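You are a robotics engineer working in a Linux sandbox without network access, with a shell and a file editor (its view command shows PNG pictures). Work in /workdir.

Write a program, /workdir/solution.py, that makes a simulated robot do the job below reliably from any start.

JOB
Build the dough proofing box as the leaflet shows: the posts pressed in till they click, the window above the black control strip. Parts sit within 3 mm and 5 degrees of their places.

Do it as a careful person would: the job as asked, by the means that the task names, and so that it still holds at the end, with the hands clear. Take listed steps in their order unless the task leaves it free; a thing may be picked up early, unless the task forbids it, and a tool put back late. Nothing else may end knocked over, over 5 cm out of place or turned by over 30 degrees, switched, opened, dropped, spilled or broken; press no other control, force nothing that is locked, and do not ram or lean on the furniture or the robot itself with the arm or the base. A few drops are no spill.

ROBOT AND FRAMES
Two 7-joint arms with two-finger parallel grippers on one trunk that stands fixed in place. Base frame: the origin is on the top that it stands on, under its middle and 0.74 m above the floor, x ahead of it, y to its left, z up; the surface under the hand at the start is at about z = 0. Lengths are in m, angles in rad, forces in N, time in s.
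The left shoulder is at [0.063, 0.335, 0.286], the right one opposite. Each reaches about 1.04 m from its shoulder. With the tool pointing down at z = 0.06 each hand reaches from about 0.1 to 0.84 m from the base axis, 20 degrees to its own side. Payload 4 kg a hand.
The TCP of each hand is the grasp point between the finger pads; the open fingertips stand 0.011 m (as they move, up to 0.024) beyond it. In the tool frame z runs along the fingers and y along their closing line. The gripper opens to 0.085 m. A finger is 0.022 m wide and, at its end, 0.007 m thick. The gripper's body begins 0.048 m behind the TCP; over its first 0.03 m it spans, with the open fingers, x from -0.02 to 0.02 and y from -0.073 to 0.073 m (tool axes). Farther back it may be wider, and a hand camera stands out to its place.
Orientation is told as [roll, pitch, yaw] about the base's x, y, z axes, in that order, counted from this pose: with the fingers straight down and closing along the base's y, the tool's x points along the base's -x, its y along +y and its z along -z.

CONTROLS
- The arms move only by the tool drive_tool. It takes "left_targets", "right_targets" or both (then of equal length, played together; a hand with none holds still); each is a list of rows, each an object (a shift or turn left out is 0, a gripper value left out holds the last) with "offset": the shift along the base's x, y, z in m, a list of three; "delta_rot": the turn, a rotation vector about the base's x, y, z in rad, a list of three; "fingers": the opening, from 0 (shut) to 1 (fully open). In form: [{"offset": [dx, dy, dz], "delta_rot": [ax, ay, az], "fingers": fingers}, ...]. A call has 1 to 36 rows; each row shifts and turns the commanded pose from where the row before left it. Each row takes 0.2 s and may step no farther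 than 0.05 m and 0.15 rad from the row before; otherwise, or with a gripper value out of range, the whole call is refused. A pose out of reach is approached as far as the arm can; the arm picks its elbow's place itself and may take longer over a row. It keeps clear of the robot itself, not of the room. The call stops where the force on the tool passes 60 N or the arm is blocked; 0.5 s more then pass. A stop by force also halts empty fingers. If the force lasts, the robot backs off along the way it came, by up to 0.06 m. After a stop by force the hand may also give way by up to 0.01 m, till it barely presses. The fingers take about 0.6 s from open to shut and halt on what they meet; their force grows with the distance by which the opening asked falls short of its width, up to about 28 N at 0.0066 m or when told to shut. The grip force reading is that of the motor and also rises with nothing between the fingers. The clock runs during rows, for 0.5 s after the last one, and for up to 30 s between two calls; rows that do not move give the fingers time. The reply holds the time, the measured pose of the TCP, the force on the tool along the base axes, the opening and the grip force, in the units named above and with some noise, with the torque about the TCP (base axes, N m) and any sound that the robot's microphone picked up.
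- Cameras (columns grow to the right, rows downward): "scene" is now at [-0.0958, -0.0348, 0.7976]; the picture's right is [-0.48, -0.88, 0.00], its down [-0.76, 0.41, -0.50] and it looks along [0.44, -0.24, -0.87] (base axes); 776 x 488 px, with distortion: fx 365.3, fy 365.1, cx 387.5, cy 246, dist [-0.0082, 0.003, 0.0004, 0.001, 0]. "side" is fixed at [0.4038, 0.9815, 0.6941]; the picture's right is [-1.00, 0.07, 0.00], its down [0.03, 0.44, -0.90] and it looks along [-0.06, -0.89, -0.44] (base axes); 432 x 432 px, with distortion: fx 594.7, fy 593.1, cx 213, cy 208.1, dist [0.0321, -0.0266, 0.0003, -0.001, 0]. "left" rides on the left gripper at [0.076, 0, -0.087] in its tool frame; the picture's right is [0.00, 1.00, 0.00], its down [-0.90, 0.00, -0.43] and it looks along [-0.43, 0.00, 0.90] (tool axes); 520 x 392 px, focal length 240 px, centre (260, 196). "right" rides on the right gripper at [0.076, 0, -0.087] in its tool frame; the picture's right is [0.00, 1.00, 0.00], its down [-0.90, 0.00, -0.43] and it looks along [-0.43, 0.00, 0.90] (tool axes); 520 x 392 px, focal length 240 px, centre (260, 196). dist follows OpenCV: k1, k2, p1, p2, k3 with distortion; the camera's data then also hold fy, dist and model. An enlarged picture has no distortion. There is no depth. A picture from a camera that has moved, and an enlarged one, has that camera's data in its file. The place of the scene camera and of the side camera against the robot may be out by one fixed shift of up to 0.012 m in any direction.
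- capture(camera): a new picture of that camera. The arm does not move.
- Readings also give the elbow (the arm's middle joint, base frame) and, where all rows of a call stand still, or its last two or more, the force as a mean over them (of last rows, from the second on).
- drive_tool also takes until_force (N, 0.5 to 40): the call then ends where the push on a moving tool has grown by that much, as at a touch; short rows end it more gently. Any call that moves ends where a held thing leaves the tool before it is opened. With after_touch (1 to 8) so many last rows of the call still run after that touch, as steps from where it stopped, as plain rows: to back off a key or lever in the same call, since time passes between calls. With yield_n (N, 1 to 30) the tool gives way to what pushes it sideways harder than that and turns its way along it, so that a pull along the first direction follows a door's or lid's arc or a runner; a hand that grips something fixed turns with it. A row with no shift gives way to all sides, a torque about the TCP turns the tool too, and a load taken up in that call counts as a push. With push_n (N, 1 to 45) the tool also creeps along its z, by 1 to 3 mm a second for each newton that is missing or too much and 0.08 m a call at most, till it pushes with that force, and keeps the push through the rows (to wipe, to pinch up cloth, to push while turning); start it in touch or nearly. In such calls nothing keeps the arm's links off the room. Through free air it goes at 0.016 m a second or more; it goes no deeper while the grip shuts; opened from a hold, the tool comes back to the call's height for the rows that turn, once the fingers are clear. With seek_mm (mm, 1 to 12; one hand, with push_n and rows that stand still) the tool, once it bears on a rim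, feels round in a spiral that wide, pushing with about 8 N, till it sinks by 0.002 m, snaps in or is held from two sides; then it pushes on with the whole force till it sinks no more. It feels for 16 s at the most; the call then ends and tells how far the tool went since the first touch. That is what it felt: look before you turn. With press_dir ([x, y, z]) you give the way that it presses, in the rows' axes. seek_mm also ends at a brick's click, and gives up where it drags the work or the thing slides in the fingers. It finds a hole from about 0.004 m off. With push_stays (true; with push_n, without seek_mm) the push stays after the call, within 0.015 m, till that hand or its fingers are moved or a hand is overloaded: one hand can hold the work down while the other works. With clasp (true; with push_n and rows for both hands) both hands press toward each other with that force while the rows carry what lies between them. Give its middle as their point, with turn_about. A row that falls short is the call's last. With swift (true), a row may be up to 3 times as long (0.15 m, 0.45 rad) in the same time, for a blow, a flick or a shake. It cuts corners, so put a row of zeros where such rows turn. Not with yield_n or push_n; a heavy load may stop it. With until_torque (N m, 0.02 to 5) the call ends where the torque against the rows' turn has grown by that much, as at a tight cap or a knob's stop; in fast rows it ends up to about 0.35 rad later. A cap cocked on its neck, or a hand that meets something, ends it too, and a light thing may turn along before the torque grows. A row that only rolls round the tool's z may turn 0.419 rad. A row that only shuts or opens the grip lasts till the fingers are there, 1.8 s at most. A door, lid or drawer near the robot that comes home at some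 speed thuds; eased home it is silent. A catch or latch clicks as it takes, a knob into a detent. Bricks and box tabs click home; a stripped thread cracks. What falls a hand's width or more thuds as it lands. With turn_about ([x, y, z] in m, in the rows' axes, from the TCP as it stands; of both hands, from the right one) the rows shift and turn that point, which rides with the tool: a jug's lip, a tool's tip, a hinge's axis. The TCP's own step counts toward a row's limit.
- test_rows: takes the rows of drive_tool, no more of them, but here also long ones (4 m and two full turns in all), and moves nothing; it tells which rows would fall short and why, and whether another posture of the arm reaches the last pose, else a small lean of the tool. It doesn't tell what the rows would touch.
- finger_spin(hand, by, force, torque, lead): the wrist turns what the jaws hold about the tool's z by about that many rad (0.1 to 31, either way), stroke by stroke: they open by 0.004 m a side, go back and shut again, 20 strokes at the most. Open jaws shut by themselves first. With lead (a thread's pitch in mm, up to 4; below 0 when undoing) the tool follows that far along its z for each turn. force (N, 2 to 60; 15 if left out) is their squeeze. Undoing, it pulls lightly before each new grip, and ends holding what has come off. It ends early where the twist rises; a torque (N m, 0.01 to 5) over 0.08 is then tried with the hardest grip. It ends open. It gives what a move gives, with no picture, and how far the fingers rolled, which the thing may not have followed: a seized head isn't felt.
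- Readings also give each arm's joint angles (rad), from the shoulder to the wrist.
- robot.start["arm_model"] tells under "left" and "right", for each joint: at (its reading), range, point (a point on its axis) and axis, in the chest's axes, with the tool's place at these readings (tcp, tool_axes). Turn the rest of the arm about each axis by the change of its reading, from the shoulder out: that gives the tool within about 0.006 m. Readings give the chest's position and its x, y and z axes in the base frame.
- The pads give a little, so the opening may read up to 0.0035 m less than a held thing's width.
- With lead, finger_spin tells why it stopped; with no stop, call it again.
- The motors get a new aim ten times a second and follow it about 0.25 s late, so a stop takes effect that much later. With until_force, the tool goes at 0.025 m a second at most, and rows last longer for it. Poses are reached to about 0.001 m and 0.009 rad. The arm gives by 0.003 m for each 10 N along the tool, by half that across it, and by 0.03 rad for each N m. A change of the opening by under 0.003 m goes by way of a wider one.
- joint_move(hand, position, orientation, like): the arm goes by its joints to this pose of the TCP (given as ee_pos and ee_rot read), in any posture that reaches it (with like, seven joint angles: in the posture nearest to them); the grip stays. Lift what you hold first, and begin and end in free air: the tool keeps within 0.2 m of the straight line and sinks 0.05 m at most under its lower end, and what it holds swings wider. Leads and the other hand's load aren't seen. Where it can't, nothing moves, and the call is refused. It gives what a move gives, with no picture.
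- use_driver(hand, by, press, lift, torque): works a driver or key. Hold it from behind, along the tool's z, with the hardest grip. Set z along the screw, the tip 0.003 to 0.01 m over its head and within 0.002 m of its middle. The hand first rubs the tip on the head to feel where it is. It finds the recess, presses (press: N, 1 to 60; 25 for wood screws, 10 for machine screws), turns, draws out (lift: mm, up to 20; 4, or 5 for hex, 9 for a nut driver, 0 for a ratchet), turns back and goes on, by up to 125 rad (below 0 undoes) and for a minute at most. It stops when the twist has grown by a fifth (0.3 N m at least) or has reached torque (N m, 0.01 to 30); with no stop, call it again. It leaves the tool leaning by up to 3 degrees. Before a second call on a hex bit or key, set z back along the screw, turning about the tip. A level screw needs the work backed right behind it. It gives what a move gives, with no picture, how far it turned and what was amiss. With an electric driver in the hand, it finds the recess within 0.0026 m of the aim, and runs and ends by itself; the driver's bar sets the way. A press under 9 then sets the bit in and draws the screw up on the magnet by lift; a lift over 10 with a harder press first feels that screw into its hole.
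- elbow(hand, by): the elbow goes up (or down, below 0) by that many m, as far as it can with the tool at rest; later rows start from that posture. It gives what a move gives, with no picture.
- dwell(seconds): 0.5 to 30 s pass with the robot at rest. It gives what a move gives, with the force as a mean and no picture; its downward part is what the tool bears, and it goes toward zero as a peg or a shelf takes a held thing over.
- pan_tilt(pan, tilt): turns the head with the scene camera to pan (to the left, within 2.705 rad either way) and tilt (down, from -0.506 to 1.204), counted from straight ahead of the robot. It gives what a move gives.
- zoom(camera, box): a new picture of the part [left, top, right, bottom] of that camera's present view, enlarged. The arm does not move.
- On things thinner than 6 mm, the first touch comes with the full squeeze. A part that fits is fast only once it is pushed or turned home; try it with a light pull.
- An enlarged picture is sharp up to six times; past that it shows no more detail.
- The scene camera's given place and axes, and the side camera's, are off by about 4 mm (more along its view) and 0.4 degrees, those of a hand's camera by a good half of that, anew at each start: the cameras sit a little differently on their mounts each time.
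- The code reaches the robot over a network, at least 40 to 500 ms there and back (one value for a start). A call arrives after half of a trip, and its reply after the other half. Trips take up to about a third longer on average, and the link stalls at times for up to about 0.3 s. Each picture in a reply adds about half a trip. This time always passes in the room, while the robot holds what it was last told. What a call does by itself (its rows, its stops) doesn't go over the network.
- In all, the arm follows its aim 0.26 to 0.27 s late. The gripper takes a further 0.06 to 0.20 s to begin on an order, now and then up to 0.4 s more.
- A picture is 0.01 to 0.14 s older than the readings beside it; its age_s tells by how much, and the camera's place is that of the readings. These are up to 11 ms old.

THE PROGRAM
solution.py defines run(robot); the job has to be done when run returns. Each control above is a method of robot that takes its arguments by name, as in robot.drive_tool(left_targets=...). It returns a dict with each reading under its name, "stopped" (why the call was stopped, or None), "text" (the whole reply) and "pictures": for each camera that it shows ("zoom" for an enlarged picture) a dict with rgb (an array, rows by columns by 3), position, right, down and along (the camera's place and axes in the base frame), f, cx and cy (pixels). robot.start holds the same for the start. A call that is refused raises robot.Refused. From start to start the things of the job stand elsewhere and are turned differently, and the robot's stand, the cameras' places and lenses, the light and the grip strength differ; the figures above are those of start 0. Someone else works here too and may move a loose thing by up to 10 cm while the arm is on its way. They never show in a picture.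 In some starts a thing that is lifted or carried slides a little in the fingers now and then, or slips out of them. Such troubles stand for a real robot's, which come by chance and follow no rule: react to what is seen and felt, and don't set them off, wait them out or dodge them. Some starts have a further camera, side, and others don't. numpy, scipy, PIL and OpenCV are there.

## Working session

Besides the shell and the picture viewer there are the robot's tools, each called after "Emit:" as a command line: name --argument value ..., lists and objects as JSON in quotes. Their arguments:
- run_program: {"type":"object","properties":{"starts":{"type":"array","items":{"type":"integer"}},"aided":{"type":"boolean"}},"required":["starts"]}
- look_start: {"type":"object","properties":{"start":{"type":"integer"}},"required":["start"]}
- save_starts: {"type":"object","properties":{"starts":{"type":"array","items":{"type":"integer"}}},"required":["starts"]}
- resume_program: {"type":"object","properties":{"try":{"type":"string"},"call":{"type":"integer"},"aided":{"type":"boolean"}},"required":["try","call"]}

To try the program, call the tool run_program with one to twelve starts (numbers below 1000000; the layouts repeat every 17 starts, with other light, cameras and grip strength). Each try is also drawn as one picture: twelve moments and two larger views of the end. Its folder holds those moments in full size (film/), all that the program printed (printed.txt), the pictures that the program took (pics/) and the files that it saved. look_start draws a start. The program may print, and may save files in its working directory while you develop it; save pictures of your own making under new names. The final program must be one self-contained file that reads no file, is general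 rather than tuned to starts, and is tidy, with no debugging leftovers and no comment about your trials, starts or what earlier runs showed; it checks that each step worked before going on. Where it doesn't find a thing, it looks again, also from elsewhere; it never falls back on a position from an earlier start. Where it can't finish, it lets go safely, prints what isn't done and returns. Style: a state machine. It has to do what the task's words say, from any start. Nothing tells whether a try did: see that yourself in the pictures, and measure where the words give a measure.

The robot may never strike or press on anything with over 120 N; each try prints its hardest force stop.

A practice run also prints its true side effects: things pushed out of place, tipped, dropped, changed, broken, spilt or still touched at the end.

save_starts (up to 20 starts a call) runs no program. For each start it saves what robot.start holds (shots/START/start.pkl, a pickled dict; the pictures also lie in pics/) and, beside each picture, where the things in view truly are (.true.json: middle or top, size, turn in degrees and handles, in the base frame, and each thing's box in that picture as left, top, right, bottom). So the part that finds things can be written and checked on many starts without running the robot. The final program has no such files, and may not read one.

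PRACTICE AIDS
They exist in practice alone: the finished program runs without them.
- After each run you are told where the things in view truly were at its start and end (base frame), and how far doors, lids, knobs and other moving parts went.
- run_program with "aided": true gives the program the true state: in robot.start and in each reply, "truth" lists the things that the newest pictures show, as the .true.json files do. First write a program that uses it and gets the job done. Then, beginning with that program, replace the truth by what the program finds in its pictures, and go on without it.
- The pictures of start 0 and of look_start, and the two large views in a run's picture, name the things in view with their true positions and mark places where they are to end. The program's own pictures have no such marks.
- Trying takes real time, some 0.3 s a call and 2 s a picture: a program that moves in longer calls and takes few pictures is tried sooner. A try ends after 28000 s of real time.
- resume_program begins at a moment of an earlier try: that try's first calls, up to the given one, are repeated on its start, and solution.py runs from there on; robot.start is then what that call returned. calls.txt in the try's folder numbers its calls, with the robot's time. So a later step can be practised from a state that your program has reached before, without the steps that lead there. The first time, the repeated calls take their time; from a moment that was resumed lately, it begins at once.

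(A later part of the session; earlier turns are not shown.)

```bash
cd /workdir; cat src/5_world.py src/6_builder.py
```

```text
# ---------------------------------------------------------------- what is where

FOUND = 0.55
STANDS = {"post stand": POST_STAND_SIZE, "panel stand": PANEL_STAND_SIZE}


class Eyes:
    """The cameras, with the corrections found for their mounts."""

    def __init__(self, link, arms):
        self.link, self.arms = link, arms
        self.whole = dict(link.readings["pictures"])
        self.mounts = {camera: np.zeros(6) for camera in ("scene", *arms)}
        self.taken_from = {side: arm.pose for side, arm in arms.items()}
        self.calibrated = set()

    def view(self, camera, shot):
        """The picture with the robot's own body hidden."""
        boxes = MAST[:1]
        for side, arm in self.arms.items():
            own = side == camera
            boxes = boxes + arm.links()[:2 if own else None] + arm.gripper()[:-1 if own else None]
        return View(shot, self.mounts[camera]).hide(boxes)

    def look(self, camera, boxes=()):
        """A new picture, enlarged on the boxes if any are given."""
        if boxes:
            aim = View(self.whole[camera], self.mounts[camera])
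            points = np.concatenate([shell(box, 1) for box in boxes])
            if camera in self.arms:
                points = apply(self.taken_from[camera] @ inverse(self.arms[camera].pose), points)
            size = np.array(aim.hidden.shape[::-1])
            pixels = np.clip(aim.project(points), 0, size)
            half = size / 2 * max((np.ptp(pixels, axis=0) / size).max(), 1 / 6)
            if half[0] < 0.45 * size[0]:
                middle = np.clip((pixels.min(0) + pixels.max(0)) / 2, half, size - half)
                box = np.round([*(middle - half), *(middle + half)]).astype(int).tolist()
                return self.view(camera, self.link.call("zoom", camera=camera, box=box)["pictures"]["zoom"])
        shot = self.link.call("capture", camera=camera)["pictures"][camera]
        if camera == "scene":
            self.whole[camera] = shot
        return self.view(camera, shot)


class World:
    """Where the table, the base, the stands and the parts are, and how to find them in a view."""

    def __init__(self, arms):
        self.arms = arms
        self.parts = parts_in_order()
        self.where = {}
        self.leaflets = []

    def pose(self, part):
        return (self.arms[part.holder].pose if part.holder in self.arms else self.where[part.holder]) @ part.offset

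    def on(self, holder):
        return [part for part in self.parts if part.holder == holder]

    def boxes(self, thing, pad=0.0):
        """The boxes of a thing that has been found and of the parts on it."""
        size = {"base": BASE_SIZE, **STANDS}.get(thing)
        return ([block(self.where[thing], size, pad)] if size else []) + self.part_boxes(self.on(thing), pad)

    def part_boxes(self, parts, pad=0.0):
        return [block(self.pose(part), part.kind.size, pad) for part in parts
                if part.holder in self.where or part.holder in self.arms]

    def room(self):
        """The walls, the leaflets and the robot's mast."""
        table = self.where["table"]
        walls = [Box(table @ frame(0.5, 1), np.array([0.5, 3, 3])), Box(table @ frame(0, -0.5), np.array([3, 0.5, 3]))]
        return walls + MAST + [Box(leaflet_board(pose) @ frame(0, LEAFLET_LENGTH / 2, -0.08),
                                   np.array([LEAFLET_WIDTH / 2, LEAFLET_LENGTH / 2, 0.08])) for pose in self.leaflets]

    def loose(self):
        """What lies on the table. Beyond the stands, and till they are found, anything may."""
        things = [thing for thing in self.where if thing != "table"]
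        known = all(stand in things for stand in STANDS)
        edge_y = max(self.where[stand][1, 3] for stand in STANDS) + 0.15 if known else -2
        unknown = Box(frame(0, edge_y + 2), np.array([2, 2, 0.18 if known else 0.28]))
        return [box for thing in things for box in self.boxes(thing)] + [unknown]

    def table_places(self, step, yaws):
        places = grid(np.arange(0.02 - TABLE_DEPTH, -0.02, step), np.arange(0.03, 1.6, step), 0, yaws)
        places[:, :3] = apply(self.where["table"], places[:, :3])
        return places

    def find_room(self, view):
        """Finds the table's corner between the two walls, and the leaflets that stand on it."""
        corners = grid(np.arange(0.55, 0.9, 0.02), np.arange(-1.5, -0.35, 0.02), 0, spread(0.12, 7))
        self.where["table"], score = search(view, table_cues, corners, 0.02, 0.04)
        places = self.table_places(0.012, spread(0.4, 9) - np.pi / 2)
        places = places[places[:, 0] > self.where["table"][0, 3] - 0.4]
        self.leaflets = []
        for _ in range(2):
            pose, leaflet_score = search(view, leaflet_cues, places, 0.012, 0.1)
            if leaflet_score > 0.45:
                self.leaflets.append(pose)
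                places = places[np.linalg.norm(places[:, :2] - pose[:2, 3], axis=1) > LEAFLET_WIDTH]
        return score > 0.4

    def looks(self, thing):
        """A thing's cues, the steps in place and in turn to search it by, and its edge model."""
        parts = self.on(thing)
        if thing == "base":
            posts = [part for part in parts if part.kind is POST]
            return (corner_cues if len(posts) == 4 else base_cues, 0.008, 0.1,
                    joined(base_edges, *[moved(lambda eye: post_edges(eye, BASE_TOP - SOCKET_FLOOR), post.offset) for post in posts]))
        if thing == "post stand":
            return post_stand_cues([part.offset[0, 3] for part in parts]), 0.008, 0.1, top_edges(POST_STAND_SIZE, LIGHT)
        if thing == "panel stand":
            white = [(part.offset[1, 3], part.kind.size[0]) for part in parts if part.name != "window"]
            return panel_stand_cues(white), 0.008, 0.1, top_edges((*PANEL_STAND_SIZE[:2], SLOT_FLOOR), LIGHT)
        kind = parts[0].kind
        return *{PAN: (pan_cues, 0.007, 0.2), RACK: (rack_cues, 0.007, 0.1), LID: (lid_cues, 0.01, 0.12)}[kind], kind.edges

    def find(self, thing, view, reach=None):
        """Searches the view for a thing: within reach of where it was, or all over the table."""
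        cues, step, turn, _ = self.looks(thing)
        last = self.where.get(thing)
        if reach:
            offsets = np.arange(-reach, reach + step, step)
            yaws = np.arange(-1, 1, turn / np.pi * 2) * np.pi / 2 if reach > 0.05 else spread(3 * turn, 7)
            places = station(last)[:4] + grid(offsets, offsets, 0, yaws)
        else:
            heading = -np.pi / 2 if last is None else station(last)[3]
            places = self.table_places(step, heading + np.arange(-np.pi / 2, np.pi / 2, turn))
        others = [box for other in self.where if other not in (thing, "table") for box in self.boxes(other)]
        held = self.part_boxes([part for part in self.parts if part.holder in self.arms], 0.003)
        pose, score = search(view.without(held + ([] if reach or thing in STANDS else others)), cues, places, step, turn)
        if score > FOUND:
            self.where[thing] = pose
            if thing == "base":
                self.face_strip(view)
        return score > FOUND

    def face_strip(self, view):
        """Turns the base's frame round if the view shows the black strip on the other side."""
        places = station(self.where["base"])[:4] + grid(0, 0, 0, (0, np.pi))
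        scores = match(view, strip_cues(0), {LIGHT: view.layer(LIGHT, 0)}, places, 0)
        if scores[1] > max(scores[0], 0.3) and not self.on("base"):
            self.where["base"] = frame(*places[1])
        return scores.max() > 0.3

    def screens(self, thing):
        """The boxes that may screen a thing's own edges."""
        return [box for part in self.parts if part.name != thing
                for box in self.part_boxes([part], -0.002 if part.kind is POST and part.holder == thing == "base" else 0.002)]

    def measure(self, thing, view):
        """Fits a thing's edges in the view, starting from where it is thought to be."""
        last = self.where[thing]
        return fit([view], self.looks(thing)[3], lambda v, _: last @ frame(v[0], v[1], 0, v[2]),
                   (0.01, 0.01, 0.1), (0.005, 0.0025, 0.0014), self.screens(thing))

    def track(self, thing, view):
        """Brings a thing's pose up to date from a close view, wherever in it the thing is now."""
        last, fits = self.where[thing], []
        for reach in (0, 0.025, 0.15):
            if not reach or self.find(thing, view, reach):
                fits.append(self.measure(thing, view))
                self.where[thing] = last
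                if fits[-1].support > 0.94 and fits[-1].count >= 20:
                    break
        best = max(fits, key=lambda result: result.support * result.count)
        good = best.support > 0.6 and best.count >= 12
        if good:
            self.where[thing] = best.pose
        return good


# ---------------------------------------------------------------- the state machine

TOUCH_FORCE, CLICK_FORCE = 7.0, 32.0
HOVER = 0.007
MOST_TRIES = 5
Plan = namedtuple("Plan", "arm grip seat")


class Builder:
    """Each state is a method that does one step, checks it and gives the next state."""

    def __init__(self, robot):
        self.link = Link(robot)
        self.arms = {side: Arm(self.link, side) for side in ("left", "right")}
        self.eyes = Eyes(self.link, self.arms)
        self.world = World(self.arms)
        self.todo = list(self.world.parts)
        self.plan = None
        self.parked, self.at_rest = set(), {}

    def run(self):
        state = self.survey
        while state:
            try:
                state = state()
            except Trouble as trouble:
                print(f"Trouble: {trouble}")
                state = self.give_up if state != self.give_up else None

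    @property
    def part(self):
        return self.todo[0]

    @property
    def arm(self):
        return self.plan.arm

    # ------------------------------------------------------------ moving

    def travel(self, arm, goal, fingers=None):
        """Takes a hand, and what it holds, to a pose by a clear way. Tells whether it kept its load."""
        self.parked.discard(arm.side)
        held = self.world.on(arm.side)
        load = beads([block(part.offset, part.kind.size) for part in held], 0.04)
        lowest = 0.065 - load[:, 2].min() if held else 0.2
        fixed, loose = self.fixed(arm), self.world.loose()
        if not held:
            arm.relax(fixed + loose)
        stations = arm.route(station(goal), fixed, loose, load, lowest)
        stopped = arm.drive(stations, pace=0.8 if held else 1.0, fingers=fingers)
        if held and not self.holding():
            return False
        if stopped or gap(arm.pose, goal)[0] > 0.015:
            raise Trouble(f"the {arm.side} arm didn't arrive ({stopped})")
        if not held:
            arm.relax(fixed + loose)
        return True

    def park(self, arm):
        """Takes an arm out to its own side, high over the table."""
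        if arm.side in self.parked:
            return
        swing, radius = grid(np.linspace(-0.2, 1.3, 7), (0.27, 0.34)).T
        azimuth = arm.outward * swing
        stations = np.column_stack([arm.shoulder + radius[:, None] * np.column_stack([np.cos(azimuth), np.sin(azimuth)]),
                                    np.full(len(swing), 0.36), azimuth, np.zeros((len(swing), 2))])
        boxes = [Box(box.pose, box.half + 0.03) for box in self.world.room()[:2]]
        self.travel(arm, frame(*stations[np.argmin(arm.rate(stations, boxes, 0) - swing)]))
        self.parked.add(arm.side)
        self.at_rest[arm.side] = arm.body()

    def other(self, arm):
        return self.arms["left" if arm.side == "right" else "right"]

    def fixed(self, arm):
        """What no part of this arm may come near."""
        return self.world.room() + arm.links()[:1] + self.other(arm).body()

    def vantage(self, arm, point, height, heading=None):
        """The cost and the pose of the hand that best shows a point from this height."""
        yaw, pitch = grid(np.arange(-np.pi, np.pi, np.pi / 8), (0, -0.25, -0.5)).T
        turns = frame(yaw=yaw, pitch=pitch)[:, :3, :3]
        sight = turns @ [-0.2, 0, -1]
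        eyes = point + sight * (height / sight[:, 2:])
        stations = np.column_stack([eyes - turns @ CAMERA, yaw, pitch, 0 * yaw])
        turn = np.abs(wrap(yaw - (station(arm.pose)[3] if heading is None else heading)))
        cost = arm.rate(stations, self.fixed(arm), 0) + turn * (0.3 if heading is None else 2) - pitch
        return cost.min(), frame(*stations[np.argmin(cost)])

    # ------------------------------------------------------------ looking

    def lookouts(self, near):
        """Views of the table: by the head, then by the free hands, nearest to this point first."""
        pan, tilt = self.link.readings["head pan, tilt"]
        yield self.eyes.look("scene")
        table = self.world.where["table"]
        points = apply(table, grid((-0.55, -0.27), np.arange(0.25, 1.3, 0.33), 0))
        for point in sorted(points, key=lambda point: np.linalg.norm(point - near)):
            free = [arm for arm in self.arms.values() if not self.world.on(arm.side)]
            arm = min(free, key=lambda arm: np.linalg.norm(arm.shoulder - point[:2]))
            if not self.world.on(self.other(arm).side):
                self.park(self.other(arm))
            cost, pose = self.vantage(arm, point, 0.46)
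            if np.isfinite(cost):
                self.travel(arm, pose)
                yield self.eyes.look(arm.side)

    def find(self, things, near):
        missing = list(things)
        for view in self.lookouts(near):
            missing = [thing for thing in missing if not self.world.find(thing, view)]
            if not missing:
                return
        raise Trouble(f"can't find: {', '.join(missing)}")

    def holding(self):
        return abs(self.arm.reading("opening") - self.part.kind.width) < min(0.006, 0.6 * self.part.kind.width)

    def measure_hold(self):
        """Finds how the part sits between the fingers, where it can slide and swing."""
        part, hand = self.part, self.arm.pose
        view = self.eyes.look(self.arm.side, self.world.part_boxes([part], 0.015))
        panel = part.kind in (LONG, SHORT)
        prior = (0.002, 0.0003, 0.003, 0.05 if part.kind is LID else 1e-5, 0.0002 if panel or part.kind is PAN else 0.01)
        fits = [fit([view], part.kind.edges, lambda v, _: hand @ frame(0, 0, -drop) @ frame(*v) @ part.offset,
                    prior, (0.004, 0.002, 0.0008)) for drop in (0, 0.005, 0.01)]
        result = max(fits, key=lambda result: result.support - 20 * gap(result.pose, hand @ part.offset)[0])
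        self.last_hold = result
        if result.support > 0.6 and not panel:
            part.offset = inverse(hand) @ result.pose

    def hand_at_seat(self):
        """The pose of the hand that puts the held part on its seat."""
        return self.world.where["base"] @ self.plan.seat @ inverse(self.part.offset)

    def height_over_seat(self):
        return self.world.pose(self.part)[2, 3] - self.plan.seat[2, 3]

    # ------------------------------------------------------------ states

    def survey(self):
        """Finds the walls, clears the head's view and finds every thing of the job."""
        if not self.world.find_room(self.eyes.view("scene", self.eyes.whole["scene"])):
            raise Trouble("can't make out the table")
        for arm in self.arms.values():
            self.park(arm)
        self.world.find_room(self.eyes.look("scene"))
        self.find(["base", "post stand", "panel stand", "lid", "rack", "pan"], apply(self.world.where["table"], (-0.5, 0.2, 0)))
        return self.choose

    def choose(self):
        """Picks the arm, the grip and the seat that suit the next part best."""
        if not self.todo:
            return self.finish
        part, kind = self.part, self.part.kind
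        part.tries += 1
        if part.tries > MOST_TRIES:
            raise Trouble(f"the {part.name} won't go in")
        taken = [other.offset for other in self.world.on("base") if other.kind is kind]
        seats = np.array([seat @ frame(yaw=turn) for seat in part.seats for turn in np.arange(kind.symmetry) * 2 * np.pi / kind.symmetry
                          if all(gap(seat, other)[0] > 0.02 for other in taken)])
        best = (np.inf, None)
        for leans, offsets in (((0,), (0,)), ((0, -0.15, -0.3, -0.45, 0.15, 0.3), kind.offsets)):
            offset, yaw, lean = grid(offsets, np.arange(kind.headings) * 2 * np.pi / kind.headings, leans).T
            grips = frame(offset, 0, kind.grip_height + 0.008 * np.abs(lean), yaw, lean)
            picks = station(self.world.pose(part) @ grips)
            places = station(self.world.where["base"] @ seats[:, None] @ grips).reshape(-1, 6)
            awkward = 4 * np.abs(lean) + 3 * np.maximum(lean, 0) + 40 * np.abs(offset) + 0.5 * np.abs(np.sin(yaw)) * (kind is POST)
            for arm in self.arms.values():
                boxes = self.world.room() + arm.links()[:1] + self.at_rest[self.other(arm).side]
                rise = max(kind.entry + 0.03, kind.look_height) + 0.01
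                cost = (awkward + arm.rate(picks, boxes, rise) + arm.rate(places, boxes, min(rise, 0.16) - 0.02).reshape(len(seats), -1)
                        + 0.7 * (arm.side in self.parked) + 1.5 * (arm.side not in self.eyes.calibrated))
                seat, grip = np.unravel_index(np.argmin(cost), cost.shape)
                if cost.min() < best[0]:
                    best = (cost.min(), Plan(arm, grips[grip], seats[seat]))
            if best[0] < 3.5:
                break
        if best[1] is None:
            raise Trouble(f"no arm can take the {part.name} to its seat")
        self.plan = best[1]
        self.plan_cost = best[0]
        self.park(self.other(self.arm))
        return self.approach if self.arm.side in self.eyes.calibrated else self.calibrate

    def calibrate(self):
        """Looks at the base from four places, to find both it and how this hand's camera sits on its mount."""
        arm, world, views = self.arm, self.world, []
        azimuth = np.arctan2(*(world.where["base"][:2, 3] - arm.shoulder)[::-1])
        first = np.copysign(1.2, wrap(station(arm.pose)[3] - azimuth))
        for turn, aside in ((first, 0), (0, 0.08), (0, -0.08), (-first, 0)):
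            aim = apply(frame(*world.where["base"][:2, 3], BASE_TOP, azimuth), (0, aside, 0))
            self.travel(arm, self.vantage(arm, aim, 0.3, azimuth + turn)[1], FULL_OPENING)
            self.link.call("dwell", seconds=0.5)
            views.append(self.eyes.look(arm.side, [block(world.where["base"], BASE_SIZE, 0.025)]))
            if not (world.find("base", views[-1], 0.025) and world.face_strip(views[-1])):
                self.find(["base"], world.where["base"][:3, 3])
                return self.choose

        def mounted(values, view):
            view.remount(values[3:])
            return world.where["base"] @ frame(values[0], values[1], 0, values[2])

        result = fit(views, base_edges, mounted, [0.01, 0.01, 0.1] + [0.003] * 3 + [0.005] * 3,
                     (0.012, 0.008, 0.004, 0.002, 0.001), world.screens("base"))
        if result.support > 0.8:
            world.where["base"], self.eyes.mounts[arm.side] = result.pose, result.values[3:]
            self.eyes.calibrated.add(arm.side)
            self.part.tries -= 1
        return self.choose

    def approach(self):
        """Goes over the part and looks at it twice on the way down."""
        part, arm, world = self.part, self.arm, self.world
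        planned = world.pose(part)
        self.travel(arm, raised(planned @ self.plan.grip, part.kind.look_height), part.kind.gape)
        for close in (False, True):
            if close:
                arm.move(raised(world.pose(part) @ self.plan.grip, part.kind.size[2] - part.kind.grip_height + 0.04))
            if not world.track(part.holder, self.eyes.look(arm.side, world.boxes(part.holder, 0.03))):
                return self.search
            shift, turn = gap(world.pose(part), planned)
            if shift > 0.035 or turn > 0.25:
                return self.choose
        return self.grip

    def grip(self):
        """Lowers the open fingers around the part, shuts them and lifts it clear."""
        part, arm = self.part, self.arm
        target = self.world.pose(part) @ self.plan.grip
        arm.move(raised(target, part.kind.size[2] - part.kind.grip_height + 0.032))
        arm.move(target, until_force=TOUCH_FORCE)
        if arm.pose[2, 3] < target[2, 3] + 0.004:
            arm.settle(target)
            arm.set_fingers(0)
            if self.holding():
                offset = inverse(arm.pose) @ self.world.pose(part)
                nominal = inverse(self.plan.grip)
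                slide = (offset @ self.plan.grip)
                self.source = part.holder
                part.holder, part.offset = arm.side, frame(slide[0, 3], 0, slide[2, 3], 0, station(slide)[4]) @ nominal
                if part.name in self.world.where:
                    del self.world.where[part.name]
                arm.move(raised(arm.pose, 0.035), pace=0.25)
                return self.carry if self.holding() else self.lost
            arm.set_fingers(part.kind.gape)
        arm.move(raised(target, part.kind.look_height))
        return self.choose

    def carry(self):
        """Takes the part over its seat."""
        self.measure_hold()
        height = max(self.part.kind.entry + 0.02, 0.09) - self.plan.seat[2, 3]
        return self.align if self.travel(self.arm, raised(self.hand_at_seat(), height)) else self.lost

    def align(self):
        """Looks at the base and at how the part sits in the fingers, and holds the part just over its seat."""
        part, arm, world = self.part, self.arm, self.world
        if part.kind is not LID and not world.track("base", self.eyes.look(arm.side, world.boxes("base", 0.02))):
            raise Trouble("lost the base")
        self.measure_hold()
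        hover = raised(self.hand_at_seat(), part.kind.entry + HOVER - self.plan.seat[2, 3])
        arm.move(hover, pace=0.5)
        arm.settle(hover)
        return self.seat if self.holding() else self.lost

    def seat(self):
        """Lowers the part by touch till it rests on its seat."""
        part, arm = self.part, self.arm
        target = self.hand_at_seat()
        self.link.sounds = ""
        inside = part.kind.entry - 0.008 - self.plan.seat[2, 3]
        for height in [*np.arange(inside, 0.015, -0.03), -0.005]:
            entering = height == inside or part.kind not in (LONG, SHORT)
            if arm.move(raised(target, height), pace=0.05 if entering else 0.12, until_force=TOUCH_FORCE * (1 if entering else 2)):
                break
        if not self.holding():
            return self.lost
        if self.height_over_seat() < part.kind.slack:
            return self.press if part.kind in (POST, LONG, SHORT) else self.release
        return self.retry

    def press(self):
        """Presses the part home till it clicks."""
        for force in (15, 25, 38):
            if "snap" not in self.link.sounds:
                self.arm.move(raised(self.arm.pose, -0.006 - 0.0003 * force), pace=0.05, until_force=force)
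        if not self.holding():
            return self.lost
        return self.release if "snap" in self.link.sounds or self.part.kind is not POST else self.retry

    def retry(self):
        part = self.part
        part.tries += 1
        if part.tries > MOST_TRIES:
            raise Trouble(f"the {part.name} won't go in")
        self.arm.move(raised(self.arm.pose, part.kind.entry + 0.025 - self.world.pose(part)[2, 3]), pace=0.3)
        return self.align if self.holding() else self.lost

    def release(self):
        part, arm = self.part, self.arm
        arm.set_fingers(part.kind.gape)
        part.holder, part.offset = "base", self.plan.seat
        arm.move(raised(arm.pose, part.kind.look_height), pace=0.7)
        return self.check

    def check(self):
        self.world.track("base", self.eyes.look(self.arm.side, self.world.boxes("base", 0.02)))
        self.todo.pop(0)
        return self.choose

    def lost(self):
        part, arm = self.part, self.arm
        part.holder, part.offset = part.name, np.eye(4)
        self.near = arm.pose[:3, 3] * [1, 1, 0]
        self.eyes.look(arm.side)
        arm.move(raised(arm.pose, 0.1), fingers=FULL_OPENING)
        self.eyes.look(arm.side)
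        self.eyes.look("scene")
        if part.kind not in (PAN, RACK, LID):
            raise Trouble(f"dropped the {part.name}")
        return self.search

    def search(self):
        part = self.part
        near = self.world.where[part.holder][:3, 3] if part.holder in self.world.where else self.near
        self.find([part.holder], near)
        return self.choose

    def finish(self):
        for arm in self.arms.values():
            self.park(arm)
        print("The proofing box is built.")

    def give_up(self):
        print("Not done: " + ", ".join(part.name for part in self.todo))


def run(robot):
    Builder(robot).run()
```

```bash
cd /workdir; cat src/debug.py build.sh tmp/ed.py tmp/lib.py tmp/v.py tmp/lg.sh tmp/pl.sh tmp/fake.py; ls runs | tail -20; ls tmp
```

```text
# ================= development hooks (not part of the final program)
import pickle, time, copy, traceback, builtins
np.set_printoptions(precision=4, suppress=True, linewidth=200)
D = type("D", (), dict(n=0, state="", b=None, truth=[], t0=time.time(), cpu=0))
NAMES = {"base": "proofer base", "pan": "water pan", "rack": "slatted rack", "lid": "proofer lid", "post stand": "post stand", "panel stand": "panel stand",
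         "post": "corner post", "back panel": "long back panel", "side panel": "short side panel", "window": "clear window panel"}
_log = []
def print(*a):
    with open("log.txt", "a") as f: builtins.print(*a, file=f)
    if str(a[0]).startswith(("Trouble", "Not done", "The proof")): builtins.print(*a)
_run = run
def run(robot):
    try: _run(robot)
    except Exception:
        print(traceback.format_exc()); builtins.print(traceback.format_exc()[-300:])
def fmt(p):
    s = station(p); return "(%.4f %.4f %.4f y%.1f p%.1f)" % (*s[:3], np.degrees(s[3]), np.degrees(s[4]))
def versus(name, pose, h):
    L = [t for t in D.truth if t["name"] == NAMES[name.rstrip(" 1234")]]
    if not L: return ""
    c = apply(pose, (0, 0, h / 2)); t = min(L, key=lambda t: np.linalg.norm(c - t["centre"]))
    e = (np.array(t["centre"]) - c) @ pose[:3, :3] * 1e3
    return " TRUE-EST(%.1f %.1f %.1f y%.1f tilt%d)" % (*e, wrap(t["yaw"] - np.degrees(station(pose)[3]), 90), t["tilt"])
def hook(cls, name):
    def deco(f):
        old = getattr(cls, name)
        def new(self, *a, **k): return f(old, self, *a, **k)
        new.__name__ = name; setattr(cls, name, new)
    return deco
@hook(Link, "call")
def _(old, self, control, **a):
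    r = old(self, control, **a); D.n += 1
    if "truth" in r and r.get("pictures"): D.truth = r["truth"]
    if control == "drive_tool":
        h = "left" if "left_targets" in a else "right"
        extra = [(k, v) for k, v in r.items() if k not in self.robot.start and "allow" not in k and "so far" not in k and not k.startswith("stopped")]
        if r["stopped"] or extra or "until_force" in a or "push_n" in a or "fingers" in a[h + "_targets"][0] and len(a[h + "_targets"]) == 1:
            print("      #%d" % D.n, h[0], fmt(D.b.arms[h].pose), "F", r[h + "_wrist_force"], "op", r[h + "_opening"], str(r["stopped"] or "")[:70], extra or "")
    return r
@hook(Eyes, "view")
def _(old, self, camera, shot):
    v = old(self, camera, shot); b = D.b
    part = b.todo[0].name if b.todo else "end"
    d = dict(shot={**shot, "rgb": cv2.imencode(".png", np.asarray(shot["rgb"]))[1]}, camera=camera, mount=self.mounts[camera].copy(), truth=D.truth,
             readings={k: x for k, x in self.link.readings.items() if k not in ("pictures", "text", "truth")}, model=self.link.robot.start.get("arm_model"),
             where=copy.deepcopy(b.world.where), leaflets=list(b.world.leaflets), parts=[(p.holder, p.offset.copy()) for p in b.world.parts], part=part, state=D.state,
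             plan=b.plan and (b.plan.arm.side, b.plan.grip, b.plan.seat))
    pickle.dump(d, open("v%03d_%s_%s_%s.pkl" % (D.n, part.replace(" ", ""), D.state, camera), "wb"))
    return v
_fit, _search = fit, search
def fit(*a, **k):
    D.fit = _fit(*a, **k); return D.fit
def search(*a, **k):
    D.search = _search(*a, **k); return D.search
def height(w, thing):
    return {"base": BASE_SIZE, **STANDS}[thing][2] if thing in ("base", *STANDS) else w.on(thing)[0].kind.size[2]
@hook(World, "find")
def _(old, self, thing, view, reach=None):
    r = old(self, thing, view, reach)
    print("    #%d find" % D.n, thing, reach, "%.2f" % D.search[1], (fmt(self.where[thing]) + versus(thing, self.where[thing], height(self, thing))) if r else "NO"); return r
@hook(World, "measure")
def _(old, self, thing, view):
    r = old(self, thing, view)
    print("    #%d measure" % D.n, thing, "%.2f/%d" % (D.fit.support, D.fit.count), np.round(D.fit.values * 1e3, 1), versus(thing, D.fit.pose, height(self, thing))); return r
@hook(World, "find_room")
def _(old, self, view):
    r = old(self, view); print("    room", r, fmt(self.where["table"]), [fmt(p) for p in self.leaflets]); return r
@hook(Builder, "measure_hold")
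def _(old, self, *a):
    before = self.world.pose(self.part); r = old(self, *a); p = self.part
    h = self.last_hold; nominal = self.arm.pose @ inverse(self.plan.grip)
    print("    #%d hold" % D.n, "%.2f/%d" % (h.support, h.count), "nominal", versus(p.name, nominal, p.kind.size[2]), "fit", versus(p.name, h.pose, p.kind.size[2]), "p%.1f" % np.degrees(station(inverse(nominal) @ h.pose)[4]))
    if D.state == "align" and EXTRA: self.eyes.look("scene", self.world.part_boxes([p], 0.03))
    return r
EXTRA = True
for _name in STATES if "STATES" in globals() else "survey choose calibrate approach grip carry align seat press retry release check lost search finish give_up".split():
    @hook(Builder, _name)
    def _(old, self, name=_name):
        D.state, D.b = name, self
        print("#%d t=%.0f real=%.0f %s %s" % (D.n, self.link.readings["clock"], time.time() - D.t0, name.upper(), self.todo[0].name if self.todo else ""))
        r = old(self)
        if name == "choose" and self.todo and self.plan: print("    plan", self.plan.arm.side, "grip", fmt(self.plan.grip), "seat", fmt(self.plan.seat), "cost %.2f" % getattr(self, "plan_cost", 0))
        if name == "calibrate": print("    mount %.2f/%d" % (D.fit.support, D.fit.count), np.round(self.eyes.mounts[self.arm.side] * 1e3, 2), versus("base", self.world.where["base"], 0.039))
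        if name in ("seat", "press") and self.part.holder in self.arms: print("    over seat %.1f" % (1e3 * self.height_over_seat()), self.link.sounds.split())
        if name == "check":
            for p in self.world.on("base")[-1:]: print("    placed", p.name, versus(p.name, self.world.pose(p), p.kind.size[2]))
        return r
#!/bin/bash
cd /workdir; cat src/[1-9]_*.py > solution.py; [ "$1" = clean ] || cat src/debug.py >> solution.py; python3 -c "import solution" && wc -l solution.py
def ed(f,*pairs):
    p='/workdir/src/'+f; s=open(p).read()
    for a,b in zip(pairs[::2],pairs[1::2]):
        assert s.count(a)==1,(f,s.count(a),a)
        s=s.replace(a,b)
    open(p,'w').write(s)
def fn(f,name,new,cls=None):
    """replace a whole def (or add after, if new starts with +)"""
    import re
    p='/workdir/src/'+f; L=open(p).read().split('\n'); k=0
    if cls: k=[i for i,l in enumerate(L) if l.startswith('class '+cls)][0]
    i=[i for i,l in enumerate(L) if i>=k and re.match(r'\s*def '+name+r'\(',l)][0]
    ind=len(L[i])-len(L[i].lstrip()); j=i+1
    while j<len(L) and (not L[j].strip() or len(L[j])-len(L[j].lstrip())>ind): j+=1
    while not L[j-1].strip(): j-=1
    if new.startswith('+'): L[j:j]=['']*(1 if ind else 2)+new[1:].strip('\n').split('\n')
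    elif not new: del L[i:j+(1 if ind else 2)]
    else: L[i:j]=new.strip('\n').split('\n')
    open(p,'w').write('\n'.join(L))
import sys,pickle,time,glob,copy,os
exec(''.join(open(f).read() for f in sorted(glob.glob('/workdir/src/[1-9]_*.py'))))
np.set_printoptions(precision=3,suppress=True,linewidth=200)
NAMES = {"base": "proofer base", "pan": "water pan", "rack": "slatted rack", "lid": "proofer lid", "post stand": "post stand", "panel stand": "panel stand",
         "post": "corner post", "back panel": "long back panel", "side panel": "short side panel", "window": "clear window panel"}
def fmt(p):
    s = station(p); return "(%.4f %.4f %.4f y%.1f p%.1f)" % (*s[:3], np.degrees(s[3]), np.degrees(s[4]))
def versus(T,name, pose, h):
    L = [t for t in T if t["name"] == NAMES[name.rstrip(" 1234")]]
    if not L: return ""
    c = apply(pose, (0, 0, h / 2)); t = min(L, key=lambda t: np.linalg.norm(c - t["centre"]))
    e = (np.array(t["centre"]) - c) @ pose[:3, :3] * 1e3
    return " T-E(%.1f %.1f %.1f y%.1f tilt%d)" % (*e, wrap(t["yaw"] - np.degrees(station(pose)[3]), 90), t["tilt"])
class S: pass
def load(f):
    if not os.path.exists(f): f=sorted(glob.glob('/workdir/runs/'+f.replace(':','*/v')+'*.pkl'))[0]
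    d=pickle.load(open(f,'rb')); s=S(); s.d=d; s.f=f
    d['shot']['rgb']=cv2.imdecode(d['shot']['rgb'],1)
    rb=S(); rb.start={**d['readings'],'arm_model':d['model'],'pictures':{}}
    s.b=b=Builder(rb); w=s.w=b.world; w.where=d['where']; w.leaflets=d['leaflets']
    for p,(h,o) in zip(w.parts,d['parts']): p.holder,p.offset=h,o
    b.eyes.mounts[d['camera']]=d['mount']; s.v=b.eyes.view(d['camera'],d['shot']); s.T=d['truth']
    s.part=([p for p in w.parts if p.name==d['part']] or [None])[0]
    if s.part: b.todo=w.parts[w.parts.index(s.part):]
    if d['plan']: b.plan=Plan(b.arms[d['plan'][0]],*d['plan'][1:3])
    return s
def canvas(s,k=2,mask=True):
    img=np.clip(s.v.rgb[:,:,::-1],0,255).astype('u1'); s.k=k
    img=cv2.resize(img,None,fx=k,fy=k,interpolation=cv2.INTER_CUBIC)
    if mask:
        c,_=cv2.findContours(cv2.resize(s.v.hidden,None,fx=k,fy=k,interpolation=cv2.INTER_NEAREST),cv2.RETR_LIST,cv2.CHAIN_APPROX_SIMPLE); cv2.drawContours(img,c,-1,(255,0,255),1)
    cv2.putText(img,'/'.join(s.f.split('/')[-2:])[:-4],(3,14),0,0.5,(0,0,255),1); s.img=img; return img
def dots(s,pix,col,r=1):
    for p in pix:
        if np.isfinite(p).all() and np.abs(p).max()<9999: cv2.circle(s.img,tuple(np.round((p*s.k-0.5)*16).astype(int)),int(r*16),col,-1,cv2.LINE_AA,4)
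def edges(s,model,pose,reach=0.003,screens=()):
    E=Edges(*map(np.concatenate,zip(*model(apply(inverse(pose),s.v.eye)))))
    dots(s,s.v.project(apply(pose,E.point)),(0,255,0),0.8)
    if reach: dots(s,trace(s.v,model,pose,reach,screens)[1],(0,0,255),0.8)
def wire(s,b,col=(255,128,0)):
    P=s.v.project(apply(b.pose,grid(both(1),both(1),both(1))*b.half))*s.k
    for i in range(8):
        for k in(1,2,4):
            if not i&k: cv2.line(s.img,tuple(np.clip(P[i],-9999,9999).astype(int)),tuple(np.clip(P[i|k],-9999,9999).astype(int)),col,1)
def tile(ims,cols,out='/workdir/tmp/a.png'):
    H=max(i.shape[0] for i in ims); W=max(i.shape[1] for i in ims); M=np.zeros(((len(ims)+cols-1)//cols*H,cols*W,3),np.uint8)
    for k,i in enumerate(ims): r,c=divmod(k,cols); M[r*H:r*H+i.shape[0],c*W:c*W+i.shape[1]]=i
    cv2.imwrite(out,M)
def tpose(s,name):
    L=[t for t in s.T if t['name']==NAMES[name]]
    return L and frame(*L[0]['centre'][:2],0,np.radians(L[0]['yaw']))
# usage: v.py cols scale run:tag ...
exec(open('/workdir/tmp/lib.py').read())
ims=[]
for a in sys.argv[3:]:
    s=load(a); ims.append(canvas(s,float(sys.argv[2])))
tile(ims,int(sys.argv[1]))
#!/bin/bash
# usage: lg.sh run from to [extra grep -v]
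sed -e 's/TRUE-EST/TE/g; s/stopped in row [0-9]* (\(left\|right\) hand): //; s/the force on the tool changed by as\( m[uch]*\)\?/TOUCH/; s/\[(.left_mean force.*//; s/ 0.0000//g; s/ real=[0-9]*//; s/ p-\?0.0)/)/g; s/ tilt0//g; s/  */ /g' /workdir/runs/$1/log.txt | awk -v a=$2 -v b=$3 '{ if (match($0,/#[0-9]+/)) n=substr($0,RSTART+1,RLENGTH-1)+0; if (n>=a && n<=b) print }' | grep -v "CHOOSE\|RELEASE\|CHECK\|GRIP\|SEAT${4:+\|$4}" | cut -c1-170
cd /workdir; export OMP_NUM_THREADS=1 OPENBLAS_NUM_THREADS=1; (python3 tmp/fake.py "range(9)" > tmp/o1.txt 2>&1 &  python3 tmp/fake.py "range(9,17)" > tmp/o2.txt 2>&1; wait); cat tmp/o1.txt tmp/o2.txt | grep -v "is built" | cut -c1-260
"""Kinematic stand-in robot with true places: tests only the planning."""
import sys,pickle,time,glob; sys.path.insert(0,'/workdir/tmp')
sys.argv=sys.argv+['']
from lay import truth
exec(''.join(open(f).read() for f in sorted(glob.glob('/workdir/src/[1-9]_*.py'))))
np.set_printoptions(precision=3,suppress=True,linewidth=200)
def tpose(s):
    T=truth(s%17); 
    for k,v in truth(s%17+17).items():
        if len(v)>len(T.get(k,[])): T[k]=v
    o={}
    def f(t,dy=0): return frame(t['centre'][0],t['centre'][1],0,np.radians(t['yaw']))@frame(y=dy)
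    for k,n in dict(base='proofer base',lid='proofer lid',pan='water pan',rack='slatted rack').items(): o[k]=f(T[n][0])
    o['panel stand']=f(T['long back panel'][0],-0.063)
    o['post stand']=frame(*np.mean([t['centre'][:2] for t in T['corner post']],0),0,np.radians(T['corner post'][0]['yaw']))
    return o
class Fake:
    class Refused(Exception): pass
    def __init__(s,n):
        s.start=pickle.load(open(f'/workdir/shots/{n}/start.pkl','rb')); s.r=dict(s.start); s.rows=0; s.worst=1; s.q=0
    def drive_tool(s,**k):
        h='left' if 'left_targets' in k else 'right'; arm=s.b.arms[h]; p=arm.pose; P=[]
        for r in k[h+'_targets']:
            assert np.linalg.norm(r.get('offset',[0]))<=0.05 and np.linalg.norm(r.get('delta_rot',[0]))<=0.15,r
            p=p.copy(); p[:3,3]+=r.get('offset',0); p[:3,:3]=rigid((0,0,0),r.get('delta_rot',(0,0,0)))[:3,:3]@p[:3,:3]; P.append(station(p))
            if 'fingers' in r: s.r[h+'_opening']=r['fingers']*0.085 or s.b.part.kind.width
        s.rows+=len(P)+2.5
        q,j,miss=arm.chain.follow(arm.angles,np.array([P])); room=arm.clearance(np.array([P]),j,s.b.fixed(arm))[0]
        if (miss[0]>0.003 or room<0.01) and s.state not in('align','seat','release'): print('   !! miss %.3f room %.3f'%(miss[0],room),s.state,s.b.todo[0].name if s.b.todo else '',q[0,-1])
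        s.r=dict(s.r); s.r[h+'_joint angles']=q[0,-1]; s.r[h+'_ee_pos']=p[:3,3]; s.r[h+'_ee_rot']=Rotation.from_matrix((p@frame(yaw=np.pi))[:3,:3]).as_euler('xyz'); s.r['stopped']=None
        return s.r
    def joint_move(s,hand,like,**k): s.r=dict(s.r); s.r[hand+'_joint angles']=np.array(like); s.rows+=12; s.q+=1; return s.r
    def dwell(s,**k): return s.r
def test(n):
    f=Fake(n); b=Builder(f); f.b=b; tp=tpose(n); t0=time.time()
    v0=b.eyes.view('scene',f.start['pictures']['scene']); b.world.find_room(v0); b.world.find_room=lambda v:True
    b.eyes.look=lambda *a:None; b.find=lambda *a:b.world.where.update(tp); b.world.track=lambda *a:True; b.measure_hold=lambda *a:None
    def cal(): b.eyes.calibrated.add(b.arm.side); b.part.tries-=1; return b.choose
    b.calibrate=cal; st=b.survey; o=''
    try:
        while st:
            f.state=st.__name__; st=st()
            if f.state=='grip': g=station(b.plan.grip); o+=' %s:%s%.1f'%(b.part.name[:2],b.arm.side[0],b.plan_cost)+('(%.0f,%.2f)'%(g[0]*1e3,g[4]) if g[0] or abs(g[4])>0.01 else '')
    except Trouble as t: o+=' TROUBLE %s in %s %s'%(t,f.state,b.part.name)
    print(n,o,'sim %.0f cpu %.0f jm %d'%(f.rows*0.2,time.time()-t0,f.q),flush=True)
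if __name__=='__main__':
    for n in eval(sys.argv[1]): test(n)
009_start15
009_start3
009_start5
009_start9
010_start15
010_start3
010_start5
010_start9
011_start0
011_start1
011_start10
011_start12
011_start2
011_start3
011_start4
011_start5
011_start6
011_start7
011_start8
011_start9
a.png
b.png
ba.py
common.py
d13.py
dim.py
dls.py
e1.py
e2.py
e3.py
ed.py
fake.py
holds.py
kin.py
lay.py
lg.sh
lib.py
m0.png
m1.png
m2.png
mm.py
mont.py
o1.txt
o2.txt
pk.py
pl.sh
rect.py
s0.png
s1.png
s10.png
s11.png
s12.png
s13.png
s14.png
s15.png
s16.png
s17.png
s18.png
s19.png
s2.png
s20.png
s21.png
s22.png
s23.png
s24.png
s25.png
s26.png
s27.png
s28.png
s29.png
s3.png
s30.png
s31.png
s32.png
s33.png
s4.png
s5.png
s6.png
s7.png
s8.png
s9.png
t.py
top.py
tsurvey.py
v.py
vis.py
```

View /workdir/start0/pics/000_scene.png

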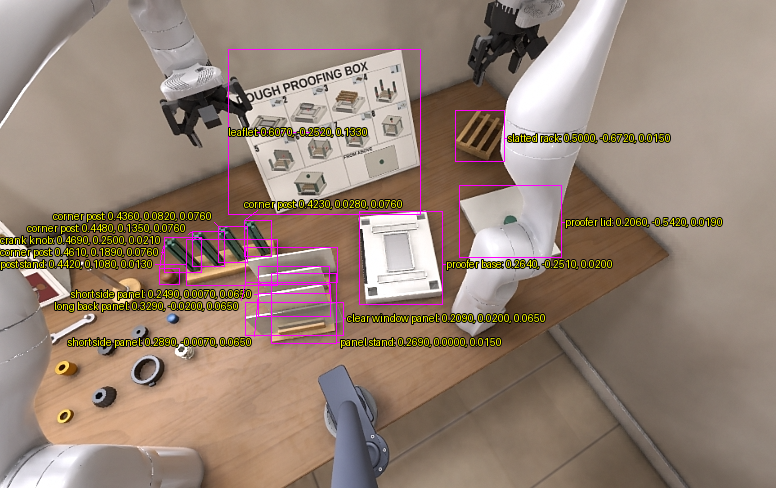

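```bash
cd /workdir; cat tmp/holds.py; python3 tmp/holds.py 011 | cut -c1-220; ls runs/011_start2 | head -80
```

```text
import re,sys,glob
for d in sorted(glob.glob('/workdir/runs/%s*'%sys.argv[1]),key=lambda s:int(s.split('start')[-1])):
    part=st='';out=[];last=None
    for l in open(d+'/log.txt'):
        m=re.match(r'#\d+ t=(\d+) real=\d+ (\w+) (.*)',l)
        if m:
            st,p=m[2],m[3].replace(' ','').replace('panel','').replace('post','p')
            if st=='GRIP': out.append(' | '+p+':'); last=None
            if st in('LOST','RETRY'): out.append(' '+st[0:2]+m[1])
        if 'left the tool' in l: out.append(' LEFT(%s)'%st)
        m=re.search(r'nominal +TRUE-EST\((\S+) (\S+) (\S+) y(\S+) tilt(\d+)',l)
        if m:
            v=[float(x) for x in m.groups()]
            if (last is None and (abs(v[0])>1.6 or abs(v[2])>1.8 or v[4]>1)) or (last is not None and (abs(v[0]-last[0])>1.6 or abs(v[2]-last[2])>1.6 or abs(v[4]-last[4])>1)): out.append(' %s(%.1f %.1f t%d)'%(st[0],v[0],v[2],v[4]))
            last=v
    print(d.split('_')[-1],''.join(out))
start0  | pan: | rack: | p1: | p2: | p3: | p4:
start1  | pan: | rack: | p1: | p2: | p3: | p4: RE272 A(-1.3 -0.1 t3) RE282 RE292 RE302 RE311
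start2  | pan: C(1.8 -0.3 t0) A(1.2 -2.0 t0) | rack: | p1: | p2: C(2.1 0.2 t0) | p3: | p4: C(2.0 0.6 t1) A(2.5 -1.1 t0) | back: RE344 | side1: C(2.0 0.1 t0) | side2: C(2.2 -0.6 t0) | window: C(1.8 -0.1 t0) LEFT(CARRY) LO
start3  | pan: | rack: | p1: | p2: | p3: | p4: C(2.1 0.5 t0) | back: | side1: | side2: | window: | lid:
start4  | pan: | rack: C(2.2 0.2 t0)
start5  | pan: | rack: | p1: C(-3.1 0.0 t0) | p2: A(-0.9 -3.0 t1) | p3: | p4: | back: C(-1.7 -0.6 t0) A(-1.0 -3.6 t0) | side1: | side2: C(-2.5 -0.7 t0) | window: | lid: C(-1.7 -0.5 t0)
start6  | pan: | rack: A(-0.8 -4.6 t0) | p1: C(0.7 -11.0 t1) RE158 RE167 RE175 RE184 RE193
start7  | pan: C(-1.9 -0.5 t0) | rack: | p1: | p2: | p3: | p4: C(2.4 0.1 t1) | back: | side1: | side2: RE493
start8  | pan: | rack: | p1: | p2: | p3: | p4: C(2.3 -0.2 t0) | back: | side1: | side2: | window: | lid:
start9  | pan: LEFT(CARRY) LO75
start10  | pan: | rack: | p1: | p2: | p3: C(-1.0 -24.2 t0) RE294 RE307 RE320 RE333 RE346
start12  | pan: | rack: | p1: | p2: | p3: | p4: C(2.5 0.0 t1) | back: | side1: | side2: | window: RE624 RE637 RE646 RE659 RE673
calls.txt
film
film.png
log.txt
pics
printed.txt
solution.py
v000_pan_survey_scene.pkl
v004_pan_survey_scene.pkl
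v005_pan_survey_scene.pkl
v008_pan_calibrate_right.pkl
v011_pan_calibrate_right.pkl
v014_pan_calibrate_right.pkl
v018_pan_calibrate_right.pkl
v021_pan_approach_right.pkl
v023_pan_approach_right.pkl
v031_pan_carry_right.pkl
v033_pan_align_right.pkl
v034_pan_align_right.pkl
v035_pan_align_scene.pkl
v043_pan_check_right.pkl
v045_rack_approach_right.pkl
v047_rack_approach_right.pkl
v055_rack_carry_right.pkl
v057_rack_align_right.pkl
v058_rack_align_right.pkl
v059_rack_align_scene.pkl
v067_rack_check_right.pkl
v072_post1_calibrate_left.pkl
v075_post1_calibrate_left.pkl
v078_post1_calibrate_left.pkl
v081_post1_calibrate_left.pkl
v083_post1_approach_left.pkl
v085_post1_approach_left.pkl
v093_post1_carry_left.pkl
v095_post1_align_left.pkl
v096_post1_align_left.pkl
v097_post1_align_scene.pkl
v105_post1_check_left.pkl
v108_post2_approach_left.pkl
v110_post2_approach_left.pkl
v118_post2_carry_left.pkl
v120_post2_align_left.pkl
v121_post2_align_left.pkl
v122_post2_align_scene.pkl
v130_post2_check_left.pkl
v132_post3_approach_left.pkl
v134_post3_approach_left.pkl
v142_post3_carry_left.pkl
v145_post3_align_left.pkl
v146_post3_align_left.pkl
v147_post3_align_scene.pkl
v155_post3_check_left.pkl
v159_post4_approach_left.pkl
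v161_post4_approach_left.pkl
v169_post4_carry_left.pkl
v171_post4_align_left.pkl
v172_post4_align_left.pkl
v173_post4_align_scene.pkl
v181_post4_check_left.pkl
v183_backpanel_approach_left.pkl
v185_backpanel_approach_left.pkl
v193_backpanel_carry_left.pkl
v195_backpanel_align_left.pkl
v196_backpanel_align_left.pkl
v197_backpanel_align_scene.pkl
v204_backpanel_align_left.pkl
v205_backpanel_align_left.pkl
v206_backpanel_align_scene.pkl
v221_backpanel_check_left.pkl
v224_sidepanel1_approach_left.pkl
v226_sidepanel1_approach_left.pkl
v234_sidepanel1_carry_left.pkl
v237_sidepanel1_align_left.pkl
v238_sidepanel1_align_left.pkl
v239_sidepanel1_align_scene.pkl
v254_sidepanel1_check_left.pkl
v256_sidepanel2_approach_left.pkl
v258_sidepanel2_approach_left.pkl
v266_sidepanel2_carry_left.pkl
```

```bash
cd /workdir; tmp/lg.sh 011_start12 605 660; echo; tmp/lg.sh 011_start2 330 365; echo; tmp/lg.sh 011_start1 255 285; sed -n '620,626p' runs/011_start12/calls.txt | cut -c1-300
```

```text
(no output)
```

```bash
cd /workdir; ls runs/011_start12 | grep -v pkl; wc runs/011_start12/log.txt; tail -30 runs/011_start12/log.txt | cut -c1-200; cat tmp/lg.sh | head -5; ls -la tmp/lg.sh
```

```text
calls.txt
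film
film.png
log.txt
pics
printed.txt
solution.py
  360  4213 26866 runs/011_start12/log.txt
#307 t=639 real=894 ALIGN window
    #308 measure base 0.70/26 [0.  0.2 1.4]  TRUE-EST(-2.7 0.5 0.5 y-1.4 tilt0)
    #308 find base 0.025 0.47 NO
    #308 find base 0.15 0.51 NO
    #309 hold 0.98/58 nominal  TRUE-EST(-0.7 -0.2 -0.1 y-0.4 tilt1) fit  TRUE-EST(-0.7 -1.0 1.4 y-0.4 tilt1) p0.2
#311 t=643 real=903 SEAT window
      #312 r (0.2722 -0.4607 0.2545 y-37.5 p17.9) F [0.8, -0.5, 0.5] op 0.0042 stopped in row 9 (right hand): the force on the tool changed by as muc 
    over seat 111.9 []
#312 t=646 real=907 RETRY window
#313 t=648 real=910 ALIGN window
    #314 measure base 0.66/19 [-1.   0.6 -9.2]  TRUE-EST(-1.7 -0.1 0.5 y-0.9 tilt0)
    #314 find base 0.025 0.47 NO
    #314 find base 0.15 0.51 NO
    #315 hold 0.97/56 nominal  TRUE-EST(0.2 -0.4 -0.9 y-0.4 tilt2) fit  TRUE-EST(-0.1 -1.0 2.7 y-0.4 tilt2) p0.2
#320 t=657 real=924 SEAT window
      #321 r (0.2723 -0.4617 0.2545 y-38.2 p17.3) F [-0.8, 0.4, -0.2] op 0.0042 stopped in row 8 (right hand): the force on the tool changed by as muc 
    over seat 111.9 []
#321 t=659 real=927 RETRY window
#322 t=662 real=930 ALIGN window
    #323 measure base 0.76/29 [ 1.4 -1.1 14.1]  TRUE-EST(-3.1 1.0 0.5 y-1.7 tilt0)
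    #323 find base 0.025 0.47 NO
    #323 find base 0.15 0.52 NO
    #324 hold 0.89/51 nominal  TRUE-EST(0.1 -0.6 -0.6 y0.3 tilt2) fit  TRUE-EST(0.4 -1.5 1.7 y0.3 tilt2) p0.2
#329 t=670 real=943 SEAT window
      #330 r (0.2718 -0.4597 0.2533 y-37.3 p17.9) F [0.7, 0.6, -0.7] op 0.0042 stopped in row 9 (right hand): the force on the tool changed by as muc 
    over seat 110.7 []
#330 t=673 real=947 RETRY window
Trouble: the window won't go in
#330 t=673 real=947 GIVE_UP window
Not done: window, lid
#!/bin/bash
# usage: lg.sh run from to [extra grep -v]
sed -e 's/TRUE-EST/TE/g; s/stopped in row [0-9]* (\(left\|right\) hand): //; s/the force on the tool changed by as\( m[uch]*\)\?/TOUCH/; s/\[(.left_mean force.*//; s/ 0.0000//g; s/ real=[0-9]*//; s/ p-\?0.0)/)/g; s/ tilt0//g; s/  */ /g' /workdir/runs/$1/log.txt | awk -v a=$2 -v b=$3 '{ if (match($0,/#[0-9]+/)) n=substr($0,RSTART+1,RLENGTH-1)+0; if (n>=a && n<=b) print }' | grep -v "CHOOSE\|RELEASE\|CHECK\|GRIP\|SEAT${4:+\|$4}" | cut -c1-170
-rwxr-xr-x 1 agent agent 500 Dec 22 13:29 tmp/lg.sh
```

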